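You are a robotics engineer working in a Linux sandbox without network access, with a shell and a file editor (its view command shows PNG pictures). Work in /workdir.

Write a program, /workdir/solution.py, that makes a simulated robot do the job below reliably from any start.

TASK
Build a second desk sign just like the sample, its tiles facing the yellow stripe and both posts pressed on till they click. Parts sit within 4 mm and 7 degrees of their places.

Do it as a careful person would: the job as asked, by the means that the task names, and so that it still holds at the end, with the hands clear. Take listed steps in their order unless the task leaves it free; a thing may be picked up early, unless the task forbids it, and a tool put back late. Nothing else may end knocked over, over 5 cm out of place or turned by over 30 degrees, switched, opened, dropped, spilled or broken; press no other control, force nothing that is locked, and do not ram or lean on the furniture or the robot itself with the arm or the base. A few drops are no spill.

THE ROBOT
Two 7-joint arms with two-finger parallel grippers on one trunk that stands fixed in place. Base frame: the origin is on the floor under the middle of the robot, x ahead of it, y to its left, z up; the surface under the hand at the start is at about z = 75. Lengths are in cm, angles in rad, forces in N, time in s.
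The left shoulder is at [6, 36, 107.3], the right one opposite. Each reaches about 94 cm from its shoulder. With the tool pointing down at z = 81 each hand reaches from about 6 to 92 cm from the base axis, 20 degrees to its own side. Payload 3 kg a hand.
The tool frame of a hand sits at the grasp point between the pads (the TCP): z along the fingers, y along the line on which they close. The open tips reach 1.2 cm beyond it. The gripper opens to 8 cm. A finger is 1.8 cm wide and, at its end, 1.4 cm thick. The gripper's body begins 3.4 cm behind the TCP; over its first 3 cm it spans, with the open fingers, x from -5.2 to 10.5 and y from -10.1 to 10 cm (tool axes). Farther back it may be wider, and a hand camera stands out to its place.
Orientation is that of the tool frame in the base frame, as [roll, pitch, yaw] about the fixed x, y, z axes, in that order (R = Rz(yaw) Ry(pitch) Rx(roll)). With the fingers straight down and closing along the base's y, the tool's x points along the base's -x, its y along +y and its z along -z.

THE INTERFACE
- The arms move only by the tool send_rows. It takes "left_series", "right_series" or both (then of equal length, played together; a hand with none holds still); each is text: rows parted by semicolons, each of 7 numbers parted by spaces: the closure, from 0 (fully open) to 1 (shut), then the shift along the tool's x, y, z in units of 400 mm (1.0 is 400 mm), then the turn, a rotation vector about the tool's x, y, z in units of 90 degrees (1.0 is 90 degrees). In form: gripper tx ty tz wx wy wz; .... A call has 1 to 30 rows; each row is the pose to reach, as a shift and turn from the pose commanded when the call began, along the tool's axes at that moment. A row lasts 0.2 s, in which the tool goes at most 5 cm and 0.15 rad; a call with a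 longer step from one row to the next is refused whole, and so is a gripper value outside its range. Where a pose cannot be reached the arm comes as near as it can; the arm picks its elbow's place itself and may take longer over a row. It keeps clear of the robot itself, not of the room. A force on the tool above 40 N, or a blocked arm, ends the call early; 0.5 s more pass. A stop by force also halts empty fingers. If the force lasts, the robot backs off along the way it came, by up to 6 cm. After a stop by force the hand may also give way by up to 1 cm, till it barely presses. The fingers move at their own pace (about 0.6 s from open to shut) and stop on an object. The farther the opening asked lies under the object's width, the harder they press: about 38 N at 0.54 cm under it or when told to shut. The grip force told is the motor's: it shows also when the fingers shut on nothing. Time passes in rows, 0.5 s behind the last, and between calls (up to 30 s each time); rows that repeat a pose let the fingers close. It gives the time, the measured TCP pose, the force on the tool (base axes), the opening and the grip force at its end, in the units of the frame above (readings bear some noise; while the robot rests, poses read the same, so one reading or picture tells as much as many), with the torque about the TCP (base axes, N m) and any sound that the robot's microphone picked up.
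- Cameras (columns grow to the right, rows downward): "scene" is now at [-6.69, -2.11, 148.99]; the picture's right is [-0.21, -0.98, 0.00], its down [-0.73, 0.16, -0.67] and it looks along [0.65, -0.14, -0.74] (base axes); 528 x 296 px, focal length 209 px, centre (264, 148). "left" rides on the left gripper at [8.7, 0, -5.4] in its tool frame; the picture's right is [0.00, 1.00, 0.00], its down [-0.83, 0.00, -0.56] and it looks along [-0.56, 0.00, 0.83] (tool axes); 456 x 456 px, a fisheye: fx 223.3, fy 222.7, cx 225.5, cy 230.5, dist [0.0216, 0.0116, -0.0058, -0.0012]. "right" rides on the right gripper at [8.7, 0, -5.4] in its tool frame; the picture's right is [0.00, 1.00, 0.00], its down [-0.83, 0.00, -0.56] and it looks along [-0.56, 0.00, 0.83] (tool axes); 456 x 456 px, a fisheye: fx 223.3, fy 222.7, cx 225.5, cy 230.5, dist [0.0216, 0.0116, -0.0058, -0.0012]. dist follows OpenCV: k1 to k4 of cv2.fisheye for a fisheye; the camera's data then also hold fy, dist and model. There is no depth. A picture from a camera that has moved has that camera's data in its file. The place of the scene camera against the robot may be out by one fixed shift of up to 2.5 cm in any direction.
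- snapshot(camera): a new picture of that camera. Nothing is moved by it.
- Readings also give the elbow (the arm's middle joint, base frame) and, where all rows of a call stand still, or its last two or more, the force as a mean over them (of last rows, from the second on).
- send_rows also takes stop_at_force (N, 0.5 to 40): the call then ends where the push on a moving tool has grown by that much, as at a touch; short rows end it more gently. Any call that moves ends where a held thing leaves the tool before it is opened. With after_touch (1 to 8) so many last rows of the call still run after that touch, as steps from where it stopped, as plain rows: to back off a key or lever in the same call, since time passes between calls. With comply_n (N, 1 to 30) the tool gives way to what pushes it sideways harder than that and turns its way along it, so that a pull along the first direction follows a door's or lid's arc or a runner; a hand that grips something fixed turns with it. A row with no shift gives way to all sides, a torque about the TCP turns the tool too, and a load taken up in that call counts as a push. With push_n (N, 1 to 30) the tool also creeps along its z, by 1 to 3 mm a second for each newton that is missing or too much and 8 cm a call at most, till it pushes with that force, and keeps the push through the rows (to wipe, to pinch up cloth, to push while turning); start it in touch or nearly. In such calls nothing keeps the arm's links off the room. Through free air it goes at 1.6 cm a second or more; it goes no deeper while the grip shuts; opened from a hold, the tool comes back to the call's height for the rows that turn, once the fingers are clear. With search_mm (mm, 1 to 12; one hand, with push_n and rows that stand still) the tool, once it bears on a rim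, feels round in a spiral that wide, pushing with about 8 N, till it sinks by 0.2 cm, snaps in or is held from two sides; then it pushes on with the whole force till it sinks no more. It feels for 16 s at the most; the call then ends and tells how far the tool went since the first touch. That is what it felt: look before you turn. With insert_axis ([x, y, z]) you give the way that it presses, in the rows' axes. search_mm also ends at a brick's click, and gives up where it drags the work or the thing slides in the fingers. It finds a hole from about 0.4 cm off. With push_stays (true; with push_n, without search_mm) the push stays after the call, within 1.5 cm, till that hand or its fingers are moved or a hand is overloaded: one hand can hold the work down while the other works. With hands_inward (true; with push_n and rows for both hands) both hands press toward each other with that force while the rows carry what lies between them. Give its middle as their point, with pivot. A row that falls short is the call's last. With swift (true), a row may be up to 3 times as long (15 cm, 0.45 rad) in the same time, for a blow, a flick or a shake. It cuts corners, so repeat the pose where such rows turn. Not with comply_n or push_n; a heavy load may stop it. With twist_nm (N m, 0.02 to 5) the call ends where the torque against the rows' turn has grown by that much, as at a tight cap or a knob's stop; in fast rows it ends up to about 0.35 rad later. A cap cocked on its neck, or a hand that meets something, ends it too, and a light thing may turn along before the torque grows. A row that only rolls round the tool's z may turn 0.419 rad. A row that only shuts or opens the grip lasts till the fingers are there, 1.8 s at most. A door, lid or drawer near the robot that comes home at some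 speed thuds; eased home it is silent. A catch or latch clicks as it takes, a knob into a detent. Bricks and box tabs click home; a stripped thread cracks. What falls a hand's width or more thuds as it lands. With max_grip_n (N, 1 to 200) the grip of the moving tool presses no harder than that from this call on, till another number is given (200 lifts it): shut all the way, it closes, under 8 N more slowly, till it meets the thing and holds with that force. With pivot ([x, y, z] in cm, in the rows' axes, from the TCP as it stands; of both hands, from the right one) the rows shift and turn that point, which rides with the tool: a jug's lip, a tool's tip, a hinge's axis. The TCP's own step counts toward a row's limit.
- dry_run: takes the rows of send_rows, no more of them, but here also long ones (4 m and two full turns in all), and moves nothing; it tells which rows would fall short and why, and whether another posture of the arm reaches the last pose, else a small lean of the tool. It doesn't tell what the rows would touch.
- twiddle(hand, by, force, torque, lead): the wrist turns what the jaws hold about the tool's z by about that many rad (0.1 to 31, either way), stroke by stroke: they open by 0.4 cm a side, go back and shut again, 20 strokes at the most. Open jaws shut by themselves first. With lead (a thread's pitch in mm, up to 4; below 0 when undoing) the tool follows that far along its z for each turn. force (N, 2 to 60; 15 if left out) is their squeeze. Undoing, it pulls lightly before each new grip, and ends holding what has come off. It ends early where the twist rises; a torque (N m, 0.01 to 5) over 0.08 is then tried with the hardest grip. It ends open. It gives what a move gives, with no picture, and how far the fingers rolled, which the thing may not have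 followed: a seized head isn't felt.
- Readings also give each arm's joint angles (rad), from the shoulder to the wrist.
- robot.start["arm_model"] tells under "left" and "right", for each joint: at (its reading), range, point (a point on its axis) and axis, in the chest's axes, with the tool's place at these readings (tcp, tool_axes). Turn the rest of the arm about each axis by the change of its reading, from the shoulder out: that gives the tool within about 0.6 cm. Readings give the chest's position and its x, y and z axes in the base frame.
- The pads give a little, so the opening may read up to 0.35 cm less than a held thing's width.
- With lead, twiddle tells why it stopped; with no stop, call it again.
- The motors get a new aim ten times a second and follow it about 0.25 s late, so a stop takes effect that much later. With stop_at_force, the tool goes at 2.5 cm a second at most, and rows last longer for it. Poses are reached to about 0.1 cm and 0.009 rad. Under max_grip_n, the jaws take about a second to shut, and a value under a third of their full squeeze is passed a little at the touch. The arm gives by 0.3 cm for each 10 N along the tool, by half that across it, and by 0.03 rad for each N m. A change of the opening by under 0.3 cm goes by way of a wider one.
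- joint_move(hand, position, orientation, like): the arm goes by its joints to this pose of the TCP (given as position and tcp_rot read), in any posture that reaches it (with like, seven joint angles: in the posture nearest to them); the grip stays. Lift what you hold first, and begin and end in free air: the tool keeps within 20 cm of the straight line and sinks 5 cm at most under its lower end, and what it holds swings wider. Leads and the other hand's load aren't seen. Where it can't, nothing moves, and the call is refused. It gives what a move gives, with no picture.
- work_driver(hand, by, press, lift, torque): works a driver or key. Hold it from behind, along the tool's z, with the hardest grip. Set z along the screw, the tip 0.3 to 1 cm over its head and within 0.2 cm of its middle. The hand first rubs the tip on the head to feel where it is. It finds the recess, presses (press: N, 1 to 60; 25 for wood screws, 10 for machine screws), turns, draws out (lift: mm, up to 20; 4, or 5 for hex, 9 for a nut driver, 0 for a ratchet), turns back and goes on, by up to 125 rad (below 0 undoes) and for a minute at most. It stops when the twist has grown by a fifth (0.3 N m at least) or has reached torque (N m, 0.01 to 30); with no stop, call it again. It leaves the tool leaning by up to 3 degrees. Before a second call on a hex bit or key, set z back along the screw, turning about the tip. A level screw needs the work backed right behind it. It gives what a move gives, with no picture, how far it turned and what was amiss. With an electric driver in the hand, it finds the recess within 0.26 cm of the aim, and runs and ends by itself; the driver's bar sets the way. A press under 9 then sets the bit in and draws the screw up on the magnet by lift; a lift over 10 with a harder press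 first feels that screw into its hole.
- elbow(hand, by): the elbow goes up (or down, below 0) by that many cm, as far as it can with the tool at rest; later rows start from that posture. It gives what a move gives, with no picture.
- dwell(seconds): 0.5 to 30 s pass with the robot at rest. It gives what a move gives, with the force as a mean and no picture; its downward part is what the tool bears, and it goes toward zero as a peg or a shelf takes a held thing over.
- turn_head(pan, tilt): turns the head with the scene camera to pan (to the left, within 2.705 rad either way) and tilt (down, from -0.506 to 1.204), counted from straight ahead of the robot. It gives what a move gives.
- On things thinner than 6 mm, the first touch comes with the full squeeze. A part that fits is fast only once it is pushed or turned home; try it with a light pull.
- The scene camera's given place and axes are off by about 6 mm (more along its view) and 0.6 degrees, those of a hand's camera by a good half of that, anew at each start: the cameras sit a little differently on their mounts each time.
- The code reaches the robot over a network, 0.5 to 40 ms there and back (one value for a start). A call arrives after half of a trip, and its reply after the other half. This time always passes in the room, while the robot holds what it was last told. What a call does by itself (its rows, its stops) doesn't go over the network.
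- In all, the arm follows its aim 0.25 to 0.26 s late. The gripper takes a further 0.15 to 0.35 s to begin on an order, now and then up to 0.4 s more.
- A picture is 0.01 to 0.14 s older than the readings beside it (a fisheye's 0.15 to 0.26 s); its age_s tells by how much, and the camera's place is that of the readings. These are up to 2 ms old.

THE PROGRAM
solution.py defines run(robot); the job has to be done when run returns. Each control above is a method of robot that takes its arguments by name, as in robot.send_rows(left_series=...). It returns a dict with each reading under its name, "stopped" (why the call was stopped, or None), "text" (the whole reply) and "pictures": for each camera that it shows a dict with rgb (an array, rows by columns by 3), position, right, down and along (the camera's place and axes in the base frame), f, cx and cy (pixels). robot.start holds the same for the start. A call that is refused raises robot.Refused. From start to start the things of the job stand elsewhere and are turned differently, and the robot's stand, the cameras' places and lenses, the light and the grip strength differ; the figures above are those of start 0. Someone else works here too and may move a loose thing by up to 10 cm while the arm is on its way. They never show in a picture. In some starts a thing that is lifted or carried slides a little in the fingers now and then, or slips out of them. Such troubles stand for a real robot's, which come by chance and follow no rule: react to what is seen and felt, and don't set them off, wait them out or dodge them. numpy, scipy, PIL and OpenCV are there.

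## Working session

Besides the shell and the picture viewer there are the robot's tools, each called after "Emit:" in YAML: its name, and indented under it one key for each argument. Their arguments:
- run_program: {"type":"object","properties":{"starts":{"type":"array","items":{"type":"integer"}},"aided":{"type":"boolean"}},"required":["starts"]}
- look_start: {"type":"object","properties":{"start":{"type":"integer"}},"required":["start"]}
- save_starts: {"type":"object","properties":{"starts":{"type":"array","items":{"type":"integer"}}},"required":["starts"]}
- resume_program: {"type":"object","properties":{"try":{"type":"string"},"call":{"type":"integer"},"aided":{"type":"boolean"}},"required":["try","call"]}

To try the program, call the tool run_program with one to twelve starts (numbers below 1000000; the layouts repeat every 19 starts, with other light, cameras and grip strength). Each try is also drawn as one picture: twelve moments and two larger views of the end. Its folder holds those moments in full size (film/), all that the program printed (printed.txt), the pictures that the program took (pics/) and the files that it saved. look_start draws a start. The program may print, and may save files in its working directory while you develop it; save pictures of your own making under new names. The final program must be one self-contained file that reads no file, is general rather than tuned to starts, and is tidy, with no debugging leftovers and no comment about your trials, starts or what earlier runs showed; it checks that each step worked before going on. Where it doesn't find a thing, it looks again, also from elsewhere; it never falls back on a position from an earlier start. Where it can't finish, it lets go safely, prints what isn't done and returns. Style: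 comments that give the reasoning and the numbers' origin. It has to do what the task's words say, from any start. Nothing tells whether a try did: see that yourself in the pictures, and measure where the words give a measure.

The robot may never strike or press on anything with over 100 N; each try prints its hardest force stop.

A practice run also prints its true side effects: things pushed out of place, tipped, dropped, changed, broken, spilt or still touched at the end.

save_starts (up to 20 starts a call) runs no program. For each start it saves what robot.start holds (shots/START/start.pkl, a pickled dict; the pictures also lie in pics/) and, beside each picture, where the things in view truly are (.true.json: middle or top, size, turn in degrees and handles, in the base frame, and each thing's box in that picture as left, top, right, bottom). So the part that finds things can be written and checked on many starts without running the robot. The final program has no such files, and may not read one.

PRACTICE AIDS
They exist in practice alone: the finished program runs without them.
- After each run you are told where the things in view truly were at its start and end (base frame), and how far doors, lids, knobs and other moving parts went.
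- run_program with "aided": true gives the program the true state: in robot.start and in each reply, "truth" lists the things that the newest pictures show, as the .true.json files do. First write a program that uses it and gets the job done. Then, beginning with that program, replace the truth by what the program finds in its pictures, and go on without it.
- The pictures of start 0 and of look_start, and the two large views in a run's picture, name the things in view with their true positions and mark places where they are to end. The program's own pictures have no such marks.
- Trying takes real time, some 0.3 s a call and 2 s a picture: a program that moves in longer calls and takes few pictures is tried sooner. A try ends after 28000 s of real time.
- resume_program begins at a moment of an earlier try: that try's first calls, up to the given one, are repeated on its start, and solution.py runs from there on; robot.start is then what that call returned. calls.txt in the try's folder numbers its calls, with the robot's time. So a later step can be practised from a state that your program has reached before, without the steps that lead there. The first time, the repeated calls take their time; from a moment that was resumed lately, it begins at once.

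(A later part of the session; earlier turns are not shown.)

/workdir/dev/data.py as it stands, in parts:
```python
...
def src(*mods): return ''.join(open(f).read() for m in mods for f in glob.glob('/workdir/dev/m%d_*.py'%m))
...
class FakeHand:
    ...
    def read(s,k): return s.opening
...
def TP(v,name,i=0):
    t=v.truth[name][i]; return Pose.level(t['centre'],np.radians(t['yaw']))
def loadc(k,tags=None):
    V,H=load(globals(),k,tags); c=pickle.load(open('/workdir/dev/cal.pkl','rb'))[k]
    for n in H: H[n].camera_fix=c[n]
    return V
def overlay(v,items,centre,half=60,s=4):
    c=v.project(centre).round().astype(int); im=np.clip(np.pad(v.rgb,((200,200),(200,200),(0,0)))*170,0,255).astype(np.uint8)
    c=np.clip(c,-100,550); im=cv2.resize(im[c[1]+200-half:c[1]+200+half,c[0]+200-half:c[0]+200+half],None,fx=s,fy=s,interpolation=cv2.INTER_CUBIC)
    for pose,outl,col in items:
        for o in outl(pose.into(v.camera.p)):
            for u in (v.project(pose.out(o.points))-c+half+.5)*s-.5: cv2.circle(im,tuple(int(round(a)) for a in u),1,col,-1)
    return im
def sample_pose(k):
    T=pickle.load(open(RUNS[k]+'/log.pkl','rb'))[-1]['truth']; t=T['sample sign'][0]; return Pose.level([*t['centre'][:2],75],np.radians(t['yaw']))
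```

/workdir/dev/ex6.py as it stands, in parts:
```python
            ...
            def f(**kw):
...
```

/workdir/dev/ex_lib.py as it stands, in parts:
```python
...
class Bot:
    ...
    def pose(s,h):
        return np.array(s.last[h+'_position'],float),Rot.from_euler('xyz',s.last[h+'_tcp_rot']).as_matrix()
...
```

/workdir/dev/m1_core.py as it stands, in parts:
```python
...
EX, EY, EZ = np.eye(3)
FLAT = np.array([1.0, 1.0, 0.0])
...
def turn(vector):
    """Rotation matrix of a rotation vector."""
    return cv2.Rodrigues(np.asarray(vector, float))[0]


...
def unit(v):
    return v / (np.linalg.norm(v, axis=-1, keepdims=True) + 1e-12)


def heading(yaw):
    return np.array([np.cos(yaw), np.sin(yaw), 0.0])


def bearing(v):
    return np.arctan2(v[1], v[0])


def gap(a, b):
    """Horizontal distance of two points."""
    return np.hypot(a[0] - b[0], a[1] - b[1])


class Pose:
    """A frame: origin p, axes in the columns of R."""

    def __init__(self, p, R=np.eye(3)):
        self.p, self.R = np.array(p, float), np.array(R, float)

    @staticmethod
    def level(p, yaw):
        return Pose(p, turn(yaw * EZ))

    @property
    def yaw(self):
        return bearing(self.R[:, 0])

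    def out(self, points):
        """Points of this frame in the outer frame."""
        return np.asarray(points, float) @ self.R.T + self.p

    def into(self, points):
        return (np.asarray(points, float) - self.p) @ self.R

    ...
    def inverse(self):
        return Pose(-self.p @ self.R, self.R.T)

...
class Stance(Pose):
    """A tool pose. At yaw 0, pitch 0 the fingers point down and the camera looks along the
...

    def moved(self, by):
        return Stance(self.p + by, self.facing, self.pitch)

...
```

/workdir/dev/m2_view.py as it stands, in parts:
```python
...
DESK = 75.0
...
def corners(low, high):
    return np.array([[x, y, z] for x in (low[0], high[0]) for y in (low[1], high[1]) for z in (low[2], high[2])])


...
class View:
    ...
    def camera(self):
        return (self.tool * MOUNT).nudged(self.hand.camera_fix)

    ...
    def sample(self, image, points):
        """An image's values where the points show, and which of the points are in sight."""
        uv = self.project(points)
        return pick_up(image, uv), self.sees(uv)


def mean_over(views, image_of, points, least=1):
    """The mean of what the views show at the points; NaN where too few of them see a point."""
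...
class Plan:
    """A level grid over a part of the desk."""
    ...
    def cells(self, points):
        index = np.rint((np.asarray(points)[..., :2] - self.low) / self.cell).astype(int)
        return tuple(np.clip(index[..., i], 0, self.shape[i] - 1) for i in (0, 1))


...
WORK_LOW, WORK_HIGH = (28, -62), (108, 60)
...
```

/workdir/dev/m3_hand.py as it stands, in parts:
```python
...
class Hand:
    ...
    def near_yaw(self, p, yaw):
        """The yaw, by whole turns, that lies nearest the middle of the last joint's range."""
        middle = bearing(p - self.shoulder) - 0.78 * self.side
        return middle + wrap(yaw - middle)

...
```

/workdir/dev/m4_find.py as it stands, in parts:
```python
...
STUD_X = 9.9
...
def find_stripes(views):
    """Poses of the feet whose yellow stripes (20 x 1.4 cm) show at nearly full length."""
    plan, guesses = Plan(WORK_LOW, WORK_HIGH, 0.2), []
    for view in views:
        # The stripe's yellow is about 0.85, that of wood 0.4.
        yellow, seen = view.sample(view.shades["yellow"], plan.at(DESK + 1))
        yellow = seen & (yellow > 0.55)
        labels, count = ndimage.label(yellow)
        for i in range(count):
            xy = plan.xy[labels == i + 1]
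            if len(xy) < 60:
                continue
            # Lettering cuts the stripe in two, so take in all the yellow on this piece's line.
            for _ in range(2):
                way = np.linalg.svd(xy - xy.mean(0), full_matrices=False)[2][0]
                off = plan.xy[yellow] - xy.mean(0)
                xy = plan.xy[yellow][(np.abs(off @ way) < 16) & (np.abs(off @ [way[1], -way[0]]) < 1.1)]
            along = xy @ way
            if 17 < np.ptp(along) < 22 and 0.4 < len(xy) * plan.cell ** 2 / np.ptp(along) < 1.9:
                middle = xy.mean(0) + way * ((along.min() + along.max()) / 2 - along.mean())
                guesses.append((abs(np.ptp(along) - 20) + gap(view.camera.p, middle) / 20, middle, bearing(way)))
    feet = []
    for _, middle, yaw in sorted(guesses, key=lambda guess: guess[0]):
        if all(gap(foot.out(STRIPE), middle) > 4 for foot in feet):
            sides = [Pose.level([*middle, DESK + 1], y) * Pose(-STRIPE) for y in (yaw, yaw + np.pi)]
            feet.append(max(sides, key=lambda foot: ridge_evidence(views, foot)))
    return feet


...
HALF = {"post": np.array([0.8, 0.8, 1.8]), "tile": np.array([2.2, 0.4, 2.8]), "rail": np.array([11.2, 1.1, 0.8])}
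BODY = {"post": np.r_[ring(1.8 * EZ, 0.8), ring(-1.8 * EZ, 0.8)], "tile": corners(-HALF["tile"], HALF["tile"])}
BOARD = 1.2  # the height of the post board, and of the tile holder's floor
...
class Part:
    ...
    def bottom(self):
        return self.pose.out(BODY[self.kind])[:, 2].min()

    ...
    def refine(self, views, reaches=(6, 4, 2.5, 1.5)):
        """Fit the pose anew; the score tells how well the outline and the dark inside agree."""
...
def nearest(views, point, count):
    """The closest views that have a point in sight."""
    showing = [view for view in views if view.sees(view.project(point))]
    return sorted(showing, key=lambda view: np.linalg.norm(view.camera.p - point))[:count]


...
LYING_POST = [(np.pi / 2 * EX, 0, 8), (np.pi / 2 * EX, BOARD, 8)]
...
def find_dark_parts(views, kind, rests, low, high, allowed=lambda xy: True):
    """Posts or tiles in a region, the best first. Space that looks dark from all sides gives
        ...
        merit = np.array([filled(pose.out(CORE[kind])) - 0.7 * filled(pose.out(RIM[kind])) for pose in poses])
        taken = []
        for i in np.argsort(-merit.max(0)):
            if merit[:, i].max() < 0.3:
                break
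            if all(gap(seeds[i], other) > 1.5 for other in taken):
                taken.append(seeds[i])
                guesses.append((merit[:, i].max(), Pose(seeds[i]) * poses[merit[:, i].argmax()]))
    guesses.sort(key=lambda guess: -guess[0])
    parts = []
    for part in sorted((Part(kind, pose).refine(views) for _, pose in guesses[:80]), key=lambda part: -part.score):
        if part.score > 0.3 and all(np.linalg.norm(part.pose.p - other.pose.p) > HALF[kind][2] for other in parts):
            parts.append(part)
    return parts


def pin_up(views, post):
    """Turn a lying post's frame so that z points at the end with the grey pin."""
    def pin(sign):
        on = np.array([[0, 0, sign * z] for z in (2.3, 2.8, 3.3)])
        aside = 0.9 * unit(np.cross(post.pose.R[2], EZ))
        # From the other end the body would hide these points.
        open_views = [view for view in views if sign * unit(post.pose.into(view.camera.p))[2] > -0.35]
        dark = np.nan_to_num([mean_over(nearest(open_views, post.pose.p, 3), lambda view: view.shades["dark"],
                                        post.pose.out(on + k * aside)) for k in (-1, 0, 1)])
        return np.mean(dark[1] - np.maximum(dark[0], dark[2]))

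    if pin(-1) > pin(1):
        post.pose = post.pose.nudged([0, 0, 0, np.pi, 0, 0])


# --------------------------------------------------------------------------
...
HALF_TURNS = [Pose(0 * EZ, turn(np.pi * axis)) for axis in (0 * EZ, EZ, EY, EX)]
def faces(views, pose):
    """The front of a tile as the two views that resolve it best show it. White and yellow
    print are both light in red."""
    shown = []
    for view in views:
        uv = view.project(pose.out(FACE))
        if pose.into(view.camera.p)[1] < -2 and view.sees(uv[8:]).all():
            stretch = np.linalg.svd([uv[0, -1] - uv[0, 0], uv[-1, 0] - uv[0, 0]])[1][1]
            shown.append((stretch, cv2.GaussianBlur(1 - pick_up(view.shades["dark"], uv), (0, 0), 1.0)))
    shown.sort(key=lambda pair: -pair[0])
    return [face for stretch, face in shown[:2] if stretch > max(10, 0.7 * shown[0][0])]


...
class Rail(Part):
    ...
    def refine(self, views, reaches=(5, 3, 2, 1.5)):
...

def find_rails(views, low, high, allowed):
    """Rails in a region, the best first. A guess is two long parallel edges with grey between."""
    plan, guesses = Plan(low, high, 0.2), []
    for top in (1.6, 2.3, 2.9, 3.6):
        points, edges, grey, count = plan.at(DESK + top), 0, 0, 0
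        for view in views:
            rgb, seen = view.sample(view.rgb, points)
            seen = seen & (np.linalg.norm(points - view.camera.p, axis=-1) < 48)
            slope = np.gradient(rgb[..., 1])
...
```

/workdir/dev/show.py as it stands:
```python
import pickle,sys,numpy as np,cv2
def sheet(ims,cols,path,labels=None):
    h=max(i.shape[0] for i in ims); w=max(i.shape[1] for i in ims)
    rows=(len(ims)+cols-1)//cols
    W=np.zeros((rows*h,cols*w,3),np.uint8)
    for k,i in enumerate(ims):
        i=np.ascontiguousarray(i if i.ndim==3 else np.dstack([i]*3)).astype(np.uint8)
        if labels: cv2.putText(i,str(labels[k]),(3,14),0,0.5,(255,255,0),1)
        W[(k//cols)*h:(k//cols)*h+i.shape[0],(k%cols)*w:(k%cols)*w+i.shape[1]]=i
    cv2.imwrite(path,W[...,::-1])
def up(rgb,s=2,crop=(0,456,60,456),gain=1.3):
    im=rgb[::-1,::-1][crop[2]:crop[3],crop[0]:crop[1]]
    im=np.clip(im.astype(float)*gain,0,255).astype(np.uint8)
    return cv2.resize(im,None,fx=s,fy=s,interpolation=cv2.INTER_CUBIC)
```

```bash
cd /workdir
cat > /tmp/c.py <<'E'
exec(open('/workdir/dev/data.py').read()); exec(src(1,2,4)); ims=[]
for k in (2,17):
    V=loadc(k,['survey','cal']); t=[t for t in V[7].truth['sign post'] if t['tilt']>5][0]; c=np.array(t['centre'])
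    p=find_dark_parts(V,'post',LYING_POST,c-4,c+4)[0]
    for v in nearest(V,c,6): ims.append(overlay(v,[(p.pose,p.outlines,(255,0,0))],c,30,5))
x,y=np.meshgrid(np.arange(-11.5,11.5,.08),np.arange(-1.5,1.5,.06)); 
for k in (1,7,8,14,3,9):
    V=loadc(k,['survey','cal','rail']); t=TP(V[7],'top rail'); r=Rail(t*Pose([0,0,0],turn(np.pi/2*EX*(k not in(3,9))))).refine(V); rows=[]
    for s in (1,-1):
        W=[v for v in V if s*unit(r.pose.into(v.camera.p))[2]>.3]
        for v in (nearest(W,r.pose.p,3)+[None]*3)[:3]:
            rows.append(np.clip(v.sample(v.rgb,r.pose.out(np.dstack([x,y,0*x+s*.8])))[0]*150,0,255) if v else np.zeros(x.shape+(3,)))
    ims.append(np.vstack(rows))
sheet(ims,6,'/tmp/s.png')
E
python3 /tmp/c.py
```

```text
(no output)
```

View /tmp/s.png

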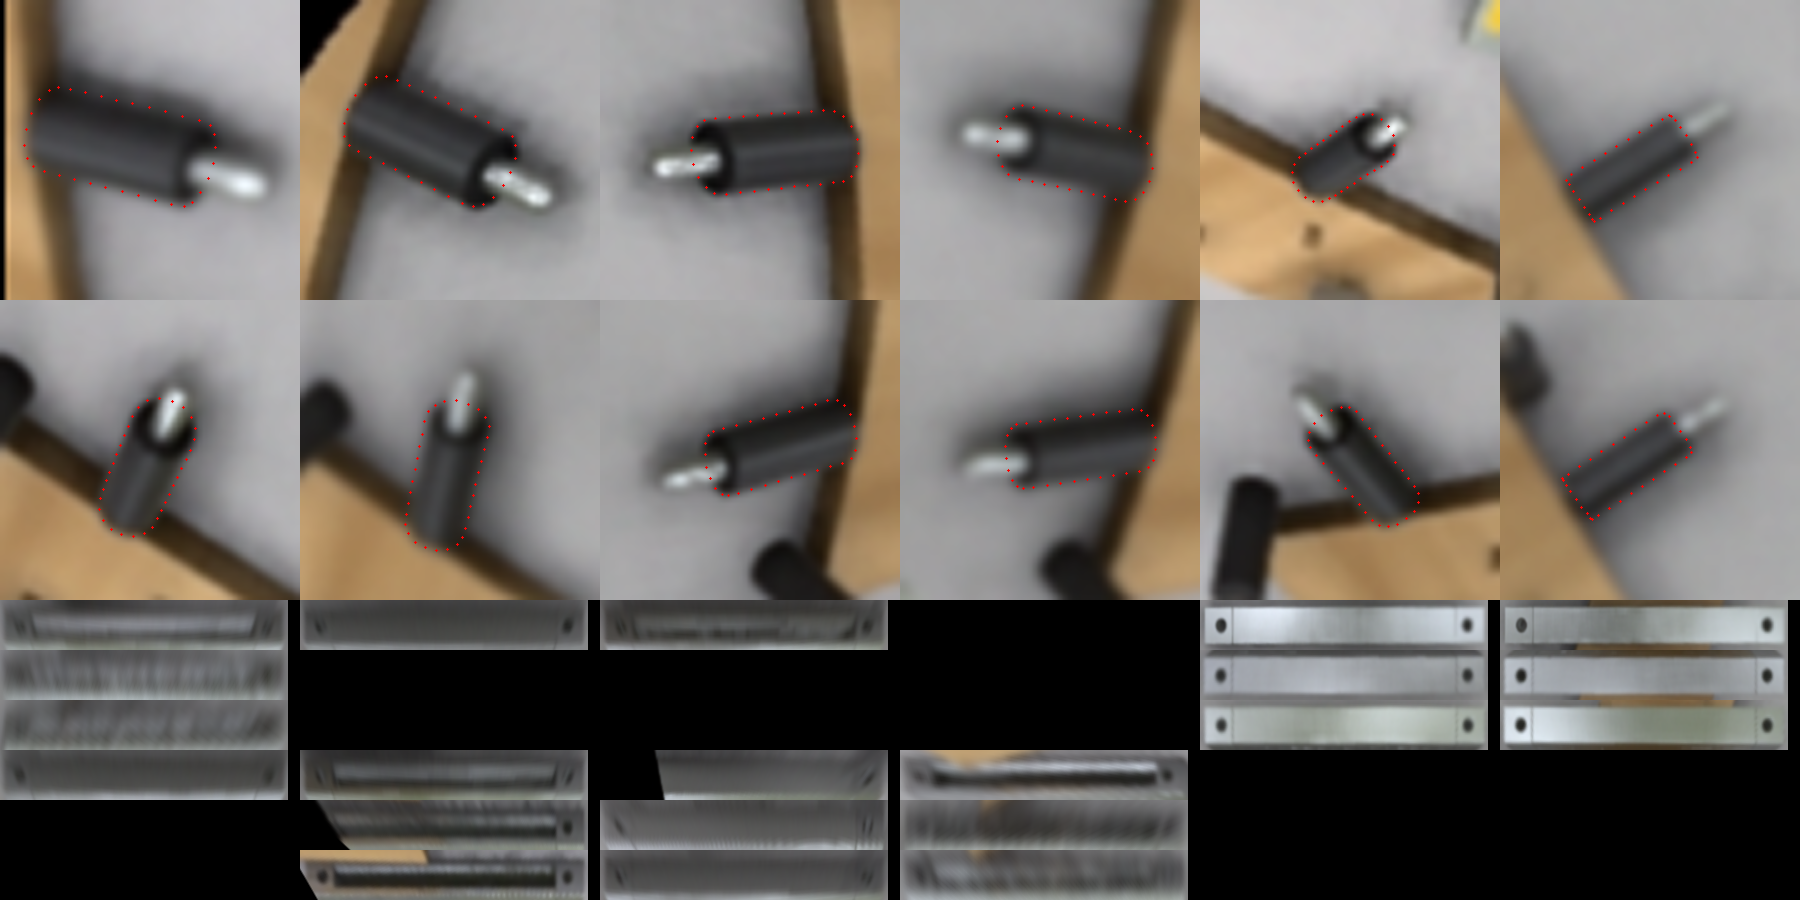

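```bash
cd /workdir; python3 - <<'E'
s=open('dev/m4_find.py').read()
a=s.index("def pin_up"); b=s.index("    if pin(-1) > pin(1):")
s=s[:a]+'''def pin_up(views, post):
    """Turn a lying post's frame so that z points at the end with the pin, which is shiny: a
    narrow streak on the axis, lighter or darker than both of its sides."""
    def pin(sign):
        on, streaks = np.array([[0, 0, sign * z] for z in (2.2, 2.6, 3.0, 3.4)]), []
        for view in nearest(views, post.pose.p, 6):
            eye = unit(post.pose.into(view.camera.p))
            # From the other end the body would hide these points.
            if sign * eye[2] > -0.35:
                aside = 0.6 * unit(np.cross(eye, EZ))
                left, middle, right = (view.sample(view.shades["metal"], post.pose.out(on + k * aside))[0] for k in (-1, 0, 1))
                streaks += list(np.abs(middle - np.median([left, middle, right], axis=0)))
        return np.mean(streaks or [0.05])

'''+s[b:]
s=s.replace('''def find_rails(''','''def groove_evidence(views, pose):
    """Lengthwise bands on the rail's +z face, in the view that faces it best. The groove makes
    them; the plain face only shades off evenly."""
    x, y = np.meshgrid(np.arange(-8, 8.1, 0.5), np.linspace(-0.8, 0.8, 17), indexing="ij")
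    points, best = pose.out(np.dstack([x, y, 0 * x + HALF["rail"][2]])), (0, None)
    for view in views:
        values, seen = view.sample(view.shades["metal"], points)
        eye = pose.into(view.camera.p)
        if seen.all(1).sum() > 12:
            across = np.median(values[seen.all(1)], axis=0)
            bands = np.std(across - np.polyval(np.polyfit(y[0], across, 2), y[0])) / across.mean()
            best = max(best, (eye[2] / (eye @ eye), bands), key=lambda pair: pair[0])
    return best[1]


def find_rails(''')
open('dev/m4_find.py','w').write(s)

s=open('dev/m1_core.py').read()
s=s.replace('''    def moved(self, by):''','''    @staticmethod
    def of(pose):
        """The stance nearest a pose whose closing line is about level."""
        yaw = bearing(pose.R[:, 1]) - np.pi / 2
        return Stance(pose.p, yaw, np.arctan2(-pose.R[:, 2] @ heading(yaw), -pose.R[2, 2]))

    def moved(self, by):''')
open('dev/m1_core.py','w').write(s)
E
cat > /tmp/c.py <<'E'
exec(open('/workdir/dev/data.py').read()); exec(src(1,2,4))
s=Stance([1,2,3],.7,.4); t=Stance.of(s); print(t.facing,t.pitch)
for k in (2,17):
    V=loadc(k,['survey','cal']); t=[t for t in V[7].truth['sign post'] if t['tilt']>5][0]; c=np.array(t['centre'])
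    p=find_dark_parts(V,'post',LYING_POST,c-4,c+4)[0]; pin_up(V,p); print(p.pose.out([0,0,.95]),c,p.pose.R[:,2])
for k in (1,7,8,14,0,2,3,9,13):
    V=loadc(k,['survey','cal','rail']); t=TP(V[7],'top rail'); r=Rail(t*Pose([0,0,0],turn(np.pi/2*EX*(k in(1,7,8,14))))).refine(V)
    print(k,[groove_evidence(V,r.pose*f) for f in (HALF_TURNS[0],HALF_TURNS[3])])
E
python3 /tmp/c.py
```

```text
0.7000000000000002 0.4
[ 61.81 -21.87  75.75] [ 61.8 -22.   75.8] [-0.07  1.   -0.03]
[ 60.24 -21.82  75.72] [ 60.3 -21.9  75.8] [-0.12  0.99 -0.05]
1 [np.float64(0.06361933844679103), np.float64(0.017111318063906172)]
7 [np.float64(0.007658109486556701), np.float64(0.30843103467130434)]
8 [np.float64(0.07690147813611628), np.float64(0.005503714924318082)]
14 [np.float64(0.0018527713555508895), np.float64(0.25686245859079104)]
0 [np.float64(0.005488726978048209), None]
2 [np.float64(0.0032983103659393817), None]
3 [np.float64(0.002328278840023672), None]
9 [np.float64(0.0057984664913714465), None]
13 [np.float64(0.006169369276283601), None]
```

```bash
cd /workdir; cat > dev/m5_room.py <<'E'


# --------------------------------------------------------------------------
# Keeping clear of things
# --------------------------------------------------------------------------

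# Each thing as boxes in its own frame. The sample bears a card, up to 10.4 cm.
FLANGE = ((-11.2, -3.2, 0), (11.2, 3.2, 1))
BOXES = {"post": [((-0.7, -0.7, -1.8), (0.7, 0.7, 1.8)), ((-0.35, -0.35, 1.8), (0.35, 0.35, 3.7))],
         "tile": [(-HALF["tile"], HALF["tile"])],
         "rail": [(-HALF["rail"], HALF["rail"])],
         "foot": [FLANGE, ((-11.2, -1.2, 0), (11.2, 1.2, 2)),
                  *[((x - 0.35, -0.35, 0), (x + 0.35, 0.35, 3)) for x in (-STUD_X, STUD_X)]],
         "sample": [FLANGE, ((-11.2, -1.2, 0), (11.2, 1.2, 7.2)), ((-7, -0.6, 0), (7, 0.6, 10.4))]}


def lattice(low, high, spacing=1.3):
    """Points that fill a box."""
    axes = [np.linspace(a, b, int(np.ceil((b - a) / spacing)) + 1) for a, b in zip(low, high)]
    return np.stack(np.meshgrid(*axes), -1).reshape(-1, 3)


BULK = {kind: np.concatenate([lattice(*box) for box in boxes]) for kind, boxes in BOXES.items()}

# The hand behind its fingers, in the tool frame, measured in pictures of it and grown by 2 mm:
# the body, a box on one side, the camera and its bracket on the other, and the wrist.
HAND = np.concatenate([lattice((-2.4, -10.1, -3.3), (2.4, 10.1, -3.3)), lattice((-2.4, -10.1, -11), (2.4, 10.1, -7), 4),
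                       lattice((-5.3, -1.8, -8.3), (-2.9, 1.8, -4.5), 1.9), lattice((2.4, -2, -6.2), (11.1, 2, -6.2)),
                       lattice((7.3, -2, -5.1), (9.7, 2, -5.1)), lattice((11.1, -2, -8.6), (11.1, 2, -7.4)),
                       lattice((-4.5, -4.5, -14), (4.5, 4.5, -11), 3), lattice((-6.5, -6.5, -32), (6.5, 6.5, -18), 4.5)])


def hand_points(opening):
    """The hand with its fingers, which spread toward their roots."""
    finger = np.array([[x, opening / 2 + y, z] for x in (-0.9, 0, 0.9)
                       for y, z in ((0, 1.2), (0.7, 1.2), (1.4, 1.2), (1.6, -0.8), (2.4, -2), (3.3, -3.3))])
    return np.concatenate([HAND, finger, finger * [1, -1, 1]])


class Room:
    """How high things stand on the desk. The job's parts are drawn in from their shapes; all
    else is what the pictures show that is not plain desk."""

    def __init__(self, views, sample, parts):
        self.plan = plan = Plan(WORK_LOW, WORK_HIGH, 0.25)

        def agreed(image_of, z):
            images = {view: image_of(view).astype(np.float32) for view in views}
            return np.nan_to_num(mean_over(views, images.get, plan.at(DESK + z), 2)) > 0.7

        # Wood (the board, the holder) and patterned things (a tape roll, cables) are low.
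        wood = agreed(lambda view: view.rgb[..., 0] > 1.4 * view.rgb[..., 2], BOARD)
        wood = ndimage.binary_closing(wood, iterations=8)
        rough = agreed(lambda view: cv2.morphologyEx(view.shades["metal"], cv2.MORPH_GRADIENT, np.ones((5, 5))) > 0.15, 0.6)
        # Dark or blue things are as high as they look so from all sides, counted from the desk up.
        height, standing = BOARD * (wood | ndimage.binary_opening(rough, iterations=2)), True
        for z in np.arange(1.0, 10):
            standing &= agreed(lambda view: (view.black > 0) | (view.rgb[..., 2] > 1.5 * view.rgb[..., 0]), z)
            height[standing] = z + 1
        drawn = ndimage.maximum_filter(self.draw(np.zeros(plan.shape), parts), 17) > 0
        self.fixed = DESK + np.where(drawn, BOARD * wood, height)
        # A grey screen, 20 cm high, parts this desk from the next; it shows too little to be
        # measured, so the corner to the right of the sample is left alone altogether.
        self.fixed[(plan.xy[..., 0] > sample.p[0] - 22) & (plan.xy[..., 1] < sample.p[1] - 14.5)] = DESK + 20
        # The desk's edge is not known either, but between things that lie on it there is desk.
        lying = plan.xy[(drawn | wood) & (plan.xy[..., 0] < sample.p[0])].astype(np.float32)
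        self.span = cv2.convexHull(lying)

    def draw(self, heights, parts, margin=0.0):
        for part in parts:
            for box in BOXES[part.kind]:
                points = part.pose.out(corners(*box))
                shadow = np.zeros(heights.shape, np.uint8)
                cv2.fillConvexPoly(shadow, cv2.convexHull(np.c_[self.plan.cells(points)[::-1]].astype(np.int32)), 1)
                heights[shadow > 0] = np.maximum(heights[shadow > 0], points[:, 2].max() + margin)
        return heights

    def relief(self, parts):
        return Relief(self, self.draw(self.fixed.copy(), parts, 0.1))

    def on_desk(self, points):
        return all(cv2.pointPolygonTest(self.span, (float(x), float(y)), True) > 1.5 for x, y, _ in points)


class Relief:
    """The room's heights with a given set of parts in it, widened by three safety margins."""

    MARGINS = (1.5, 0.5, 0.0)

    def __init__(self, room, heights):
        self.room, self.plan = room, room.plan
        discs = [cv2.getStructuringElement(cv2.MORPH_ELLIPSE, (2 * round(m / room.plan.cell) + 1,) * 2) for m in self.MARGINS]
        self.widened = [cv2.dilate(heights, disc) for disc in discs]

    def lift(self, points, margin=0):
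        """How far the points would have to rise to be above everything."""
        return (self.widened[margin][self.plan.cells(points)] - points[:, 2]).max()

    def tightness(self, points):
        """0 where the points are clear by the widest margin, and so on; 3 where they aren't."""
        return next((i for i in range(3) if self.lift(points, i) <= 0.01), 3)

    def bare(self, kind, pose):
        """Whether a part would stand on nothing but desk, with room around it."""
        points = pose.out(BULK[kind]) * FLAT + DESK * EZ
        return self.lift(points) <= 0 and self.room.on_desk(pose.out(corners(*BOXES[kind][0])))


# --------------------------------------------------------------------------
# Ways to take hold of a part
# --------------------------------------------------------------------------

class Grip:
    """A stance at a part, the part's width between the pads there, and a cost for whatever
    makes it less sure than a plain grip from above."""

    def __init__(self, part, stance, width, cost=0.0, spare=1.8):
        self.stance, self.width, self.cost = stance, width, cost + 3 * abs(stance.pitch) + (spare < 1.5)
        self.opening = min(8.0, width + spare)
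        self.held = squared(part.kind, stance.inverse() * part.pose)

    def stance_for(self, pose):
        return Stance.of(pose * self.held.inverse())


def squared(kind, held):
    """A part's pose in the tool frame once the pads have centred it and lie flat on it."""
    across = held.R[:, np.abs(held.R[1]).argmax()]
    if kind == "post" and abs(held.R[1, 2]) < 0.7:
        across = unit(EY - held.R[1, 2] * held.R[:, 2])
    return Pose(held.p * [1, 0, 1], turn(np.cross(across * np.sign(across[1]), EY)) @ held.R)


# Fingertips reach 1.2 cm beyond the TCP and are 1.8 cm wide.
def tip_depth(pitch):
    return 1.2 * np.cos(pitch) + 0.9 * abs(np.sin(pitch))


LEANS = (0.0, -0.17, 0.17, -0.33, 0.33)  # leaning gains reach, or room for the hand's body


def grips_from_above(part):
    p, R, grips = part.pose.p, part.pose.R, []
    if part.kind == "post" and part.upright:
        # Pads on the upper half of the body; higher still, the hand clears the tiles.
        return [Grip(part, Stance(p + up * EZ, yaw, lean), 1.6, cost) for up, cost in ((1.0, 0), (1.6, 1.5))
                for yaw in np.radians(np.arange(0, 360, 15)) for lean in LEANS]
    if part.kind == "tile" and part.upright:
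        # The top 2.6 cm, so that the hand passes over the posts and the other tiles.
        return [Grip(part, Stance(p + 1.4 * EZ, part.pose.yaw + flip, lean), 0.8)
                for flip in (0, np.pi) for lean in LEANS]
    if part.kind == "foot":
        # The ridge near its middle, for the foot weighs 11 N.
        return [Grip(part, Stance(part.pose.out([x, 0, 1.15 + tip_depth(lean)]), part.pose.yaw + flip, lean), 2.4, abs(x))
                for x in (0, -1, 1) for flip in (0, np.pi) for lean in LEANS]
    half = HALF[part.kind]
    if part.kind == "post":
        # Lying: across the body, or from the bottom to the pin's end.
        way = unit(R[:, 2] * FLAT)
        across = np.cross(EZ, way)
        holds = [(p + x * way, across, 1.6, abs(x)) for x in (0, -0.9, 0.9)]
        holds += [(p + 0.95 * way + y * across, way, 5.5, 2 + abs(y)) for y in (0, -0.5, 0.5)]
    elif part.kind == "tile":
        a, b = np.argsort(np.abs(R[2]))[:2]
        holds = [(p + x * R[:, j], R[:, i], 2 * half[i], abs(x)) for i, j in ((a, b), (b, a))
                 for x in np.array([0, -0.6, 0.6]) * half[j]]
    else:
        i = 1 + np.abs(R[2, 1:]).argmin()
        # Held farther out than 6 cm, the rail's weight would turn it in the pads.
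        holds = [(p + x * R[:, 0], R[:, i], 2 * half[i], abs(x) / 2) for x in np.arange(-6, 6.1, 1.5)]
    thick = 0.8 if part.kind == "post" else half[np.abs(R[2]).argmax()]
    for at, across, width, cost in holds:
        # The tips go 1.3 cm down the part's sides, or to 1.5 mm above what it lies on.
        for depth, extra in ((min(1.3, 2 * thick - 0.15), 0), (min(0.8, thick + 0.1), 2.5))[:1 + (part.kind == "rail")]:
            for flip in (-np.pi / 2, np.pi / 2):
                for lean in LEANS:
                    stance = Stance(at + (thick - depth + tip_depth(lean)) * EZ, bearing(across) + flip, lean)
                    grips += [Grip(part, stance, width, cost + extra, spare) for spare in (1.8, 0.9)]
    return grips


def grips_to_raise(part, rise):
    """Grips for standing a part up, so that its level axis `rise` points up. The hand leans
    over that end by 50 degrees, which just keeps it off the desk, and ends leaning by 40 the
    other way, which just keeps the camera off it."""
    p, way = part.pose.p, unit(rise * FLAT)
    half = np.abs(part.pose.R.T @ np.c_[rise, np.cross(EZ, way), EZ]).argmax(0)
    length, width, thick = (1.8, 0.8, 0.8) if part.kind == "post" else HALF["tile"][half]
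    end = p + (1.5 if part.kind == "post" else length - 1.1) * rise
    tips = max(0.12 - thick, thick - 2.4)
    return [Grip(part, Stance(end + (tips + tip_depth(lean)) * EZ, bearing(way), lean), 2 * width, -2.6, spare)
            for lean in (0.87,) for spare in (1.8, 1.0)]


def stood_up(part, rise):
    """The part's axes once `rise` points up."""
    axis = np.cross(rise, EZ)
    return turn(unit(axis) * np.arctan2(np.linalg.norm(axis), rise[2])) @ part.pose.R


class Move:
    def __init__(self, hand, grip, target, cost):
        self.hand, self.grip, self.target, self.cost = hand, grip, target, cost


def best_move(hands, relief, grips, targets, worst=2):
    """The cheapest way for one of the hands to take a part with one of the grips and put it at
    one of the targets (pairs of cost and pose), clear of everything and within reach."""
    def strain(stance, opening):
        tight = relief.tightness(stance.out(hand_points(opening)))
        return (0, 1.5, 5, np.inf)[tight] if tight <= worst else np.inf

    def effort(hand, stance):
        # A middling wrist and a bent elbow leave room for looking and for corrections.
        slack = hand.slack(stance) if gap(stance.p, hand.shoulder) < 88 else -1
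        return 4 * max(0, 0.7 - slack) + 2 * max(0, 0.35 - slack) ** 0.5 if slack > 0.12 else np.inf

    best = Move(None, None, None, np.inf)
    for cost, grip in sorted(((grip.cost + strain(grip.stance, grip.opening), grip) for grip in grips), key=first):
        for hand in hands:
            taking = cost + effort(hand, grip.stance) if cost < best.cost - 0.2 else np.inf
            for extra, target in targets:
                if not taking + extra < best.cost - 0.2:
                    continue
                stance = grip.stance_for(target)
                total = taking + extra + strain(stance, grip.width + 1.0)
                total += 0.3 * abs(hand.near_yaw(stance.p, stance.facing) - hand.near_yaw(grip.stance.p, grip.stance.facing))
                total += effort(hand, stance) if total < best.cost else 0
                if total < best.cost:
                    best = Move(hand, grip, target, total)
    return best if best.hand else None
E
python3 - <<'E'
s=open('/workdir/dev/m1_core.py').read()
s=s.replace('''def gap(a, b):''','''def first(pair):
    return pair[0]


def gap(a, b):''')
open('/workdir/dev/m1_core.py','w').write(s)
s=open('/workdir/dev/m4_find.py').read()
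s=s.replace("key=lambda guess: guess[0]","key=first").replace("key=lambda pair: pair[0]","key=first")
s=s.replace("guesses.sort(key=lambda guess: -guess[0])","guesses.sort(key=first, reverse=True)").replace("shown.sort(key=lambda pair: -pair[0])","shown.sort(key=first, reverse=True)")
s=s.replace("return self.pose.out(BODY[self.kind])[:, 2].min()","return self.pose.out(BODY[self.kind])[:, 2].min()")
open('/workdir/dev/m4_find.py','w').write(s)
E
cat >> dev/data.py <<'E'
def true_parts(k,V):
    T=V[7]; f=TP(T,'sign foot'); foot=Part('foot',Pose(f.p-[0,0,1.5],f.R)); r=T.truth['top rail'][0]
    rail=Rail(TP(T,'top rail')*Pose([0,0,0],turn(np.pi/2*EX*(r['tilt']>80)))).refine(V); posts=[]
    for t in T.truth['sign post']:
        c=np.array(t['centre'])
        if t['tilt']<5: posts.append(Part('post',Pose(c-[0,0,.9])))
        else: p=find_dark_parts(V,'post',LYING_POST,c-4,c+4)[0]; pin_up(V,p); posts.append(p)
    tiles=[Part('tile',TP(T,n)) for n in ('number two tile','number four tile','number eight tile','arrow tile','number three tile','number six tile') if n in T.truth]
    return foot,Part('sample',sample_pose(k)),rail,posts,tiles
E
cat > /tmp/c.py <<'E'
exec(open('/workdir/dev/data.py').read()); exec(src(1,2,4,5)); ims=[]
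for k in (1,2,5,8,10,11,15,16):
    V=loadc(k,['survey','cal']); foot,sample,rail,posts,tiles=true_parts(k,V); P=[foot,sample,rail]+posts+tiles
    t0=time.time(); R=Room(V,sample.pose,P); print(time.time()-t0); h=R.relief(P).widened[2]-75
    im=cv2.applyColorMap(np.clip(np.sqrt(h)*70,0,255).astype(np.uint8),cv2.COLORMAP_TURBO)[...,::-1].copy()
    cv2.polylines(im,[((R.span[:,0]-R.plan.low)/.25)[:,::-1].astype(np.int32)],True,(255,255,255)); ims.append(im[::-1,::-1])
sheet(ims,4,'/tmp/s.png',(1,2,5,8,10,11,15,16))
E
python3 /tmp/c.py
```

```text
2.134420394897461
1.4771640300750732
1.402163028717041
1.3941998481750488
1.3723328113555908
1.3616514205932617
1.372117519378662
1.013899564743042
```

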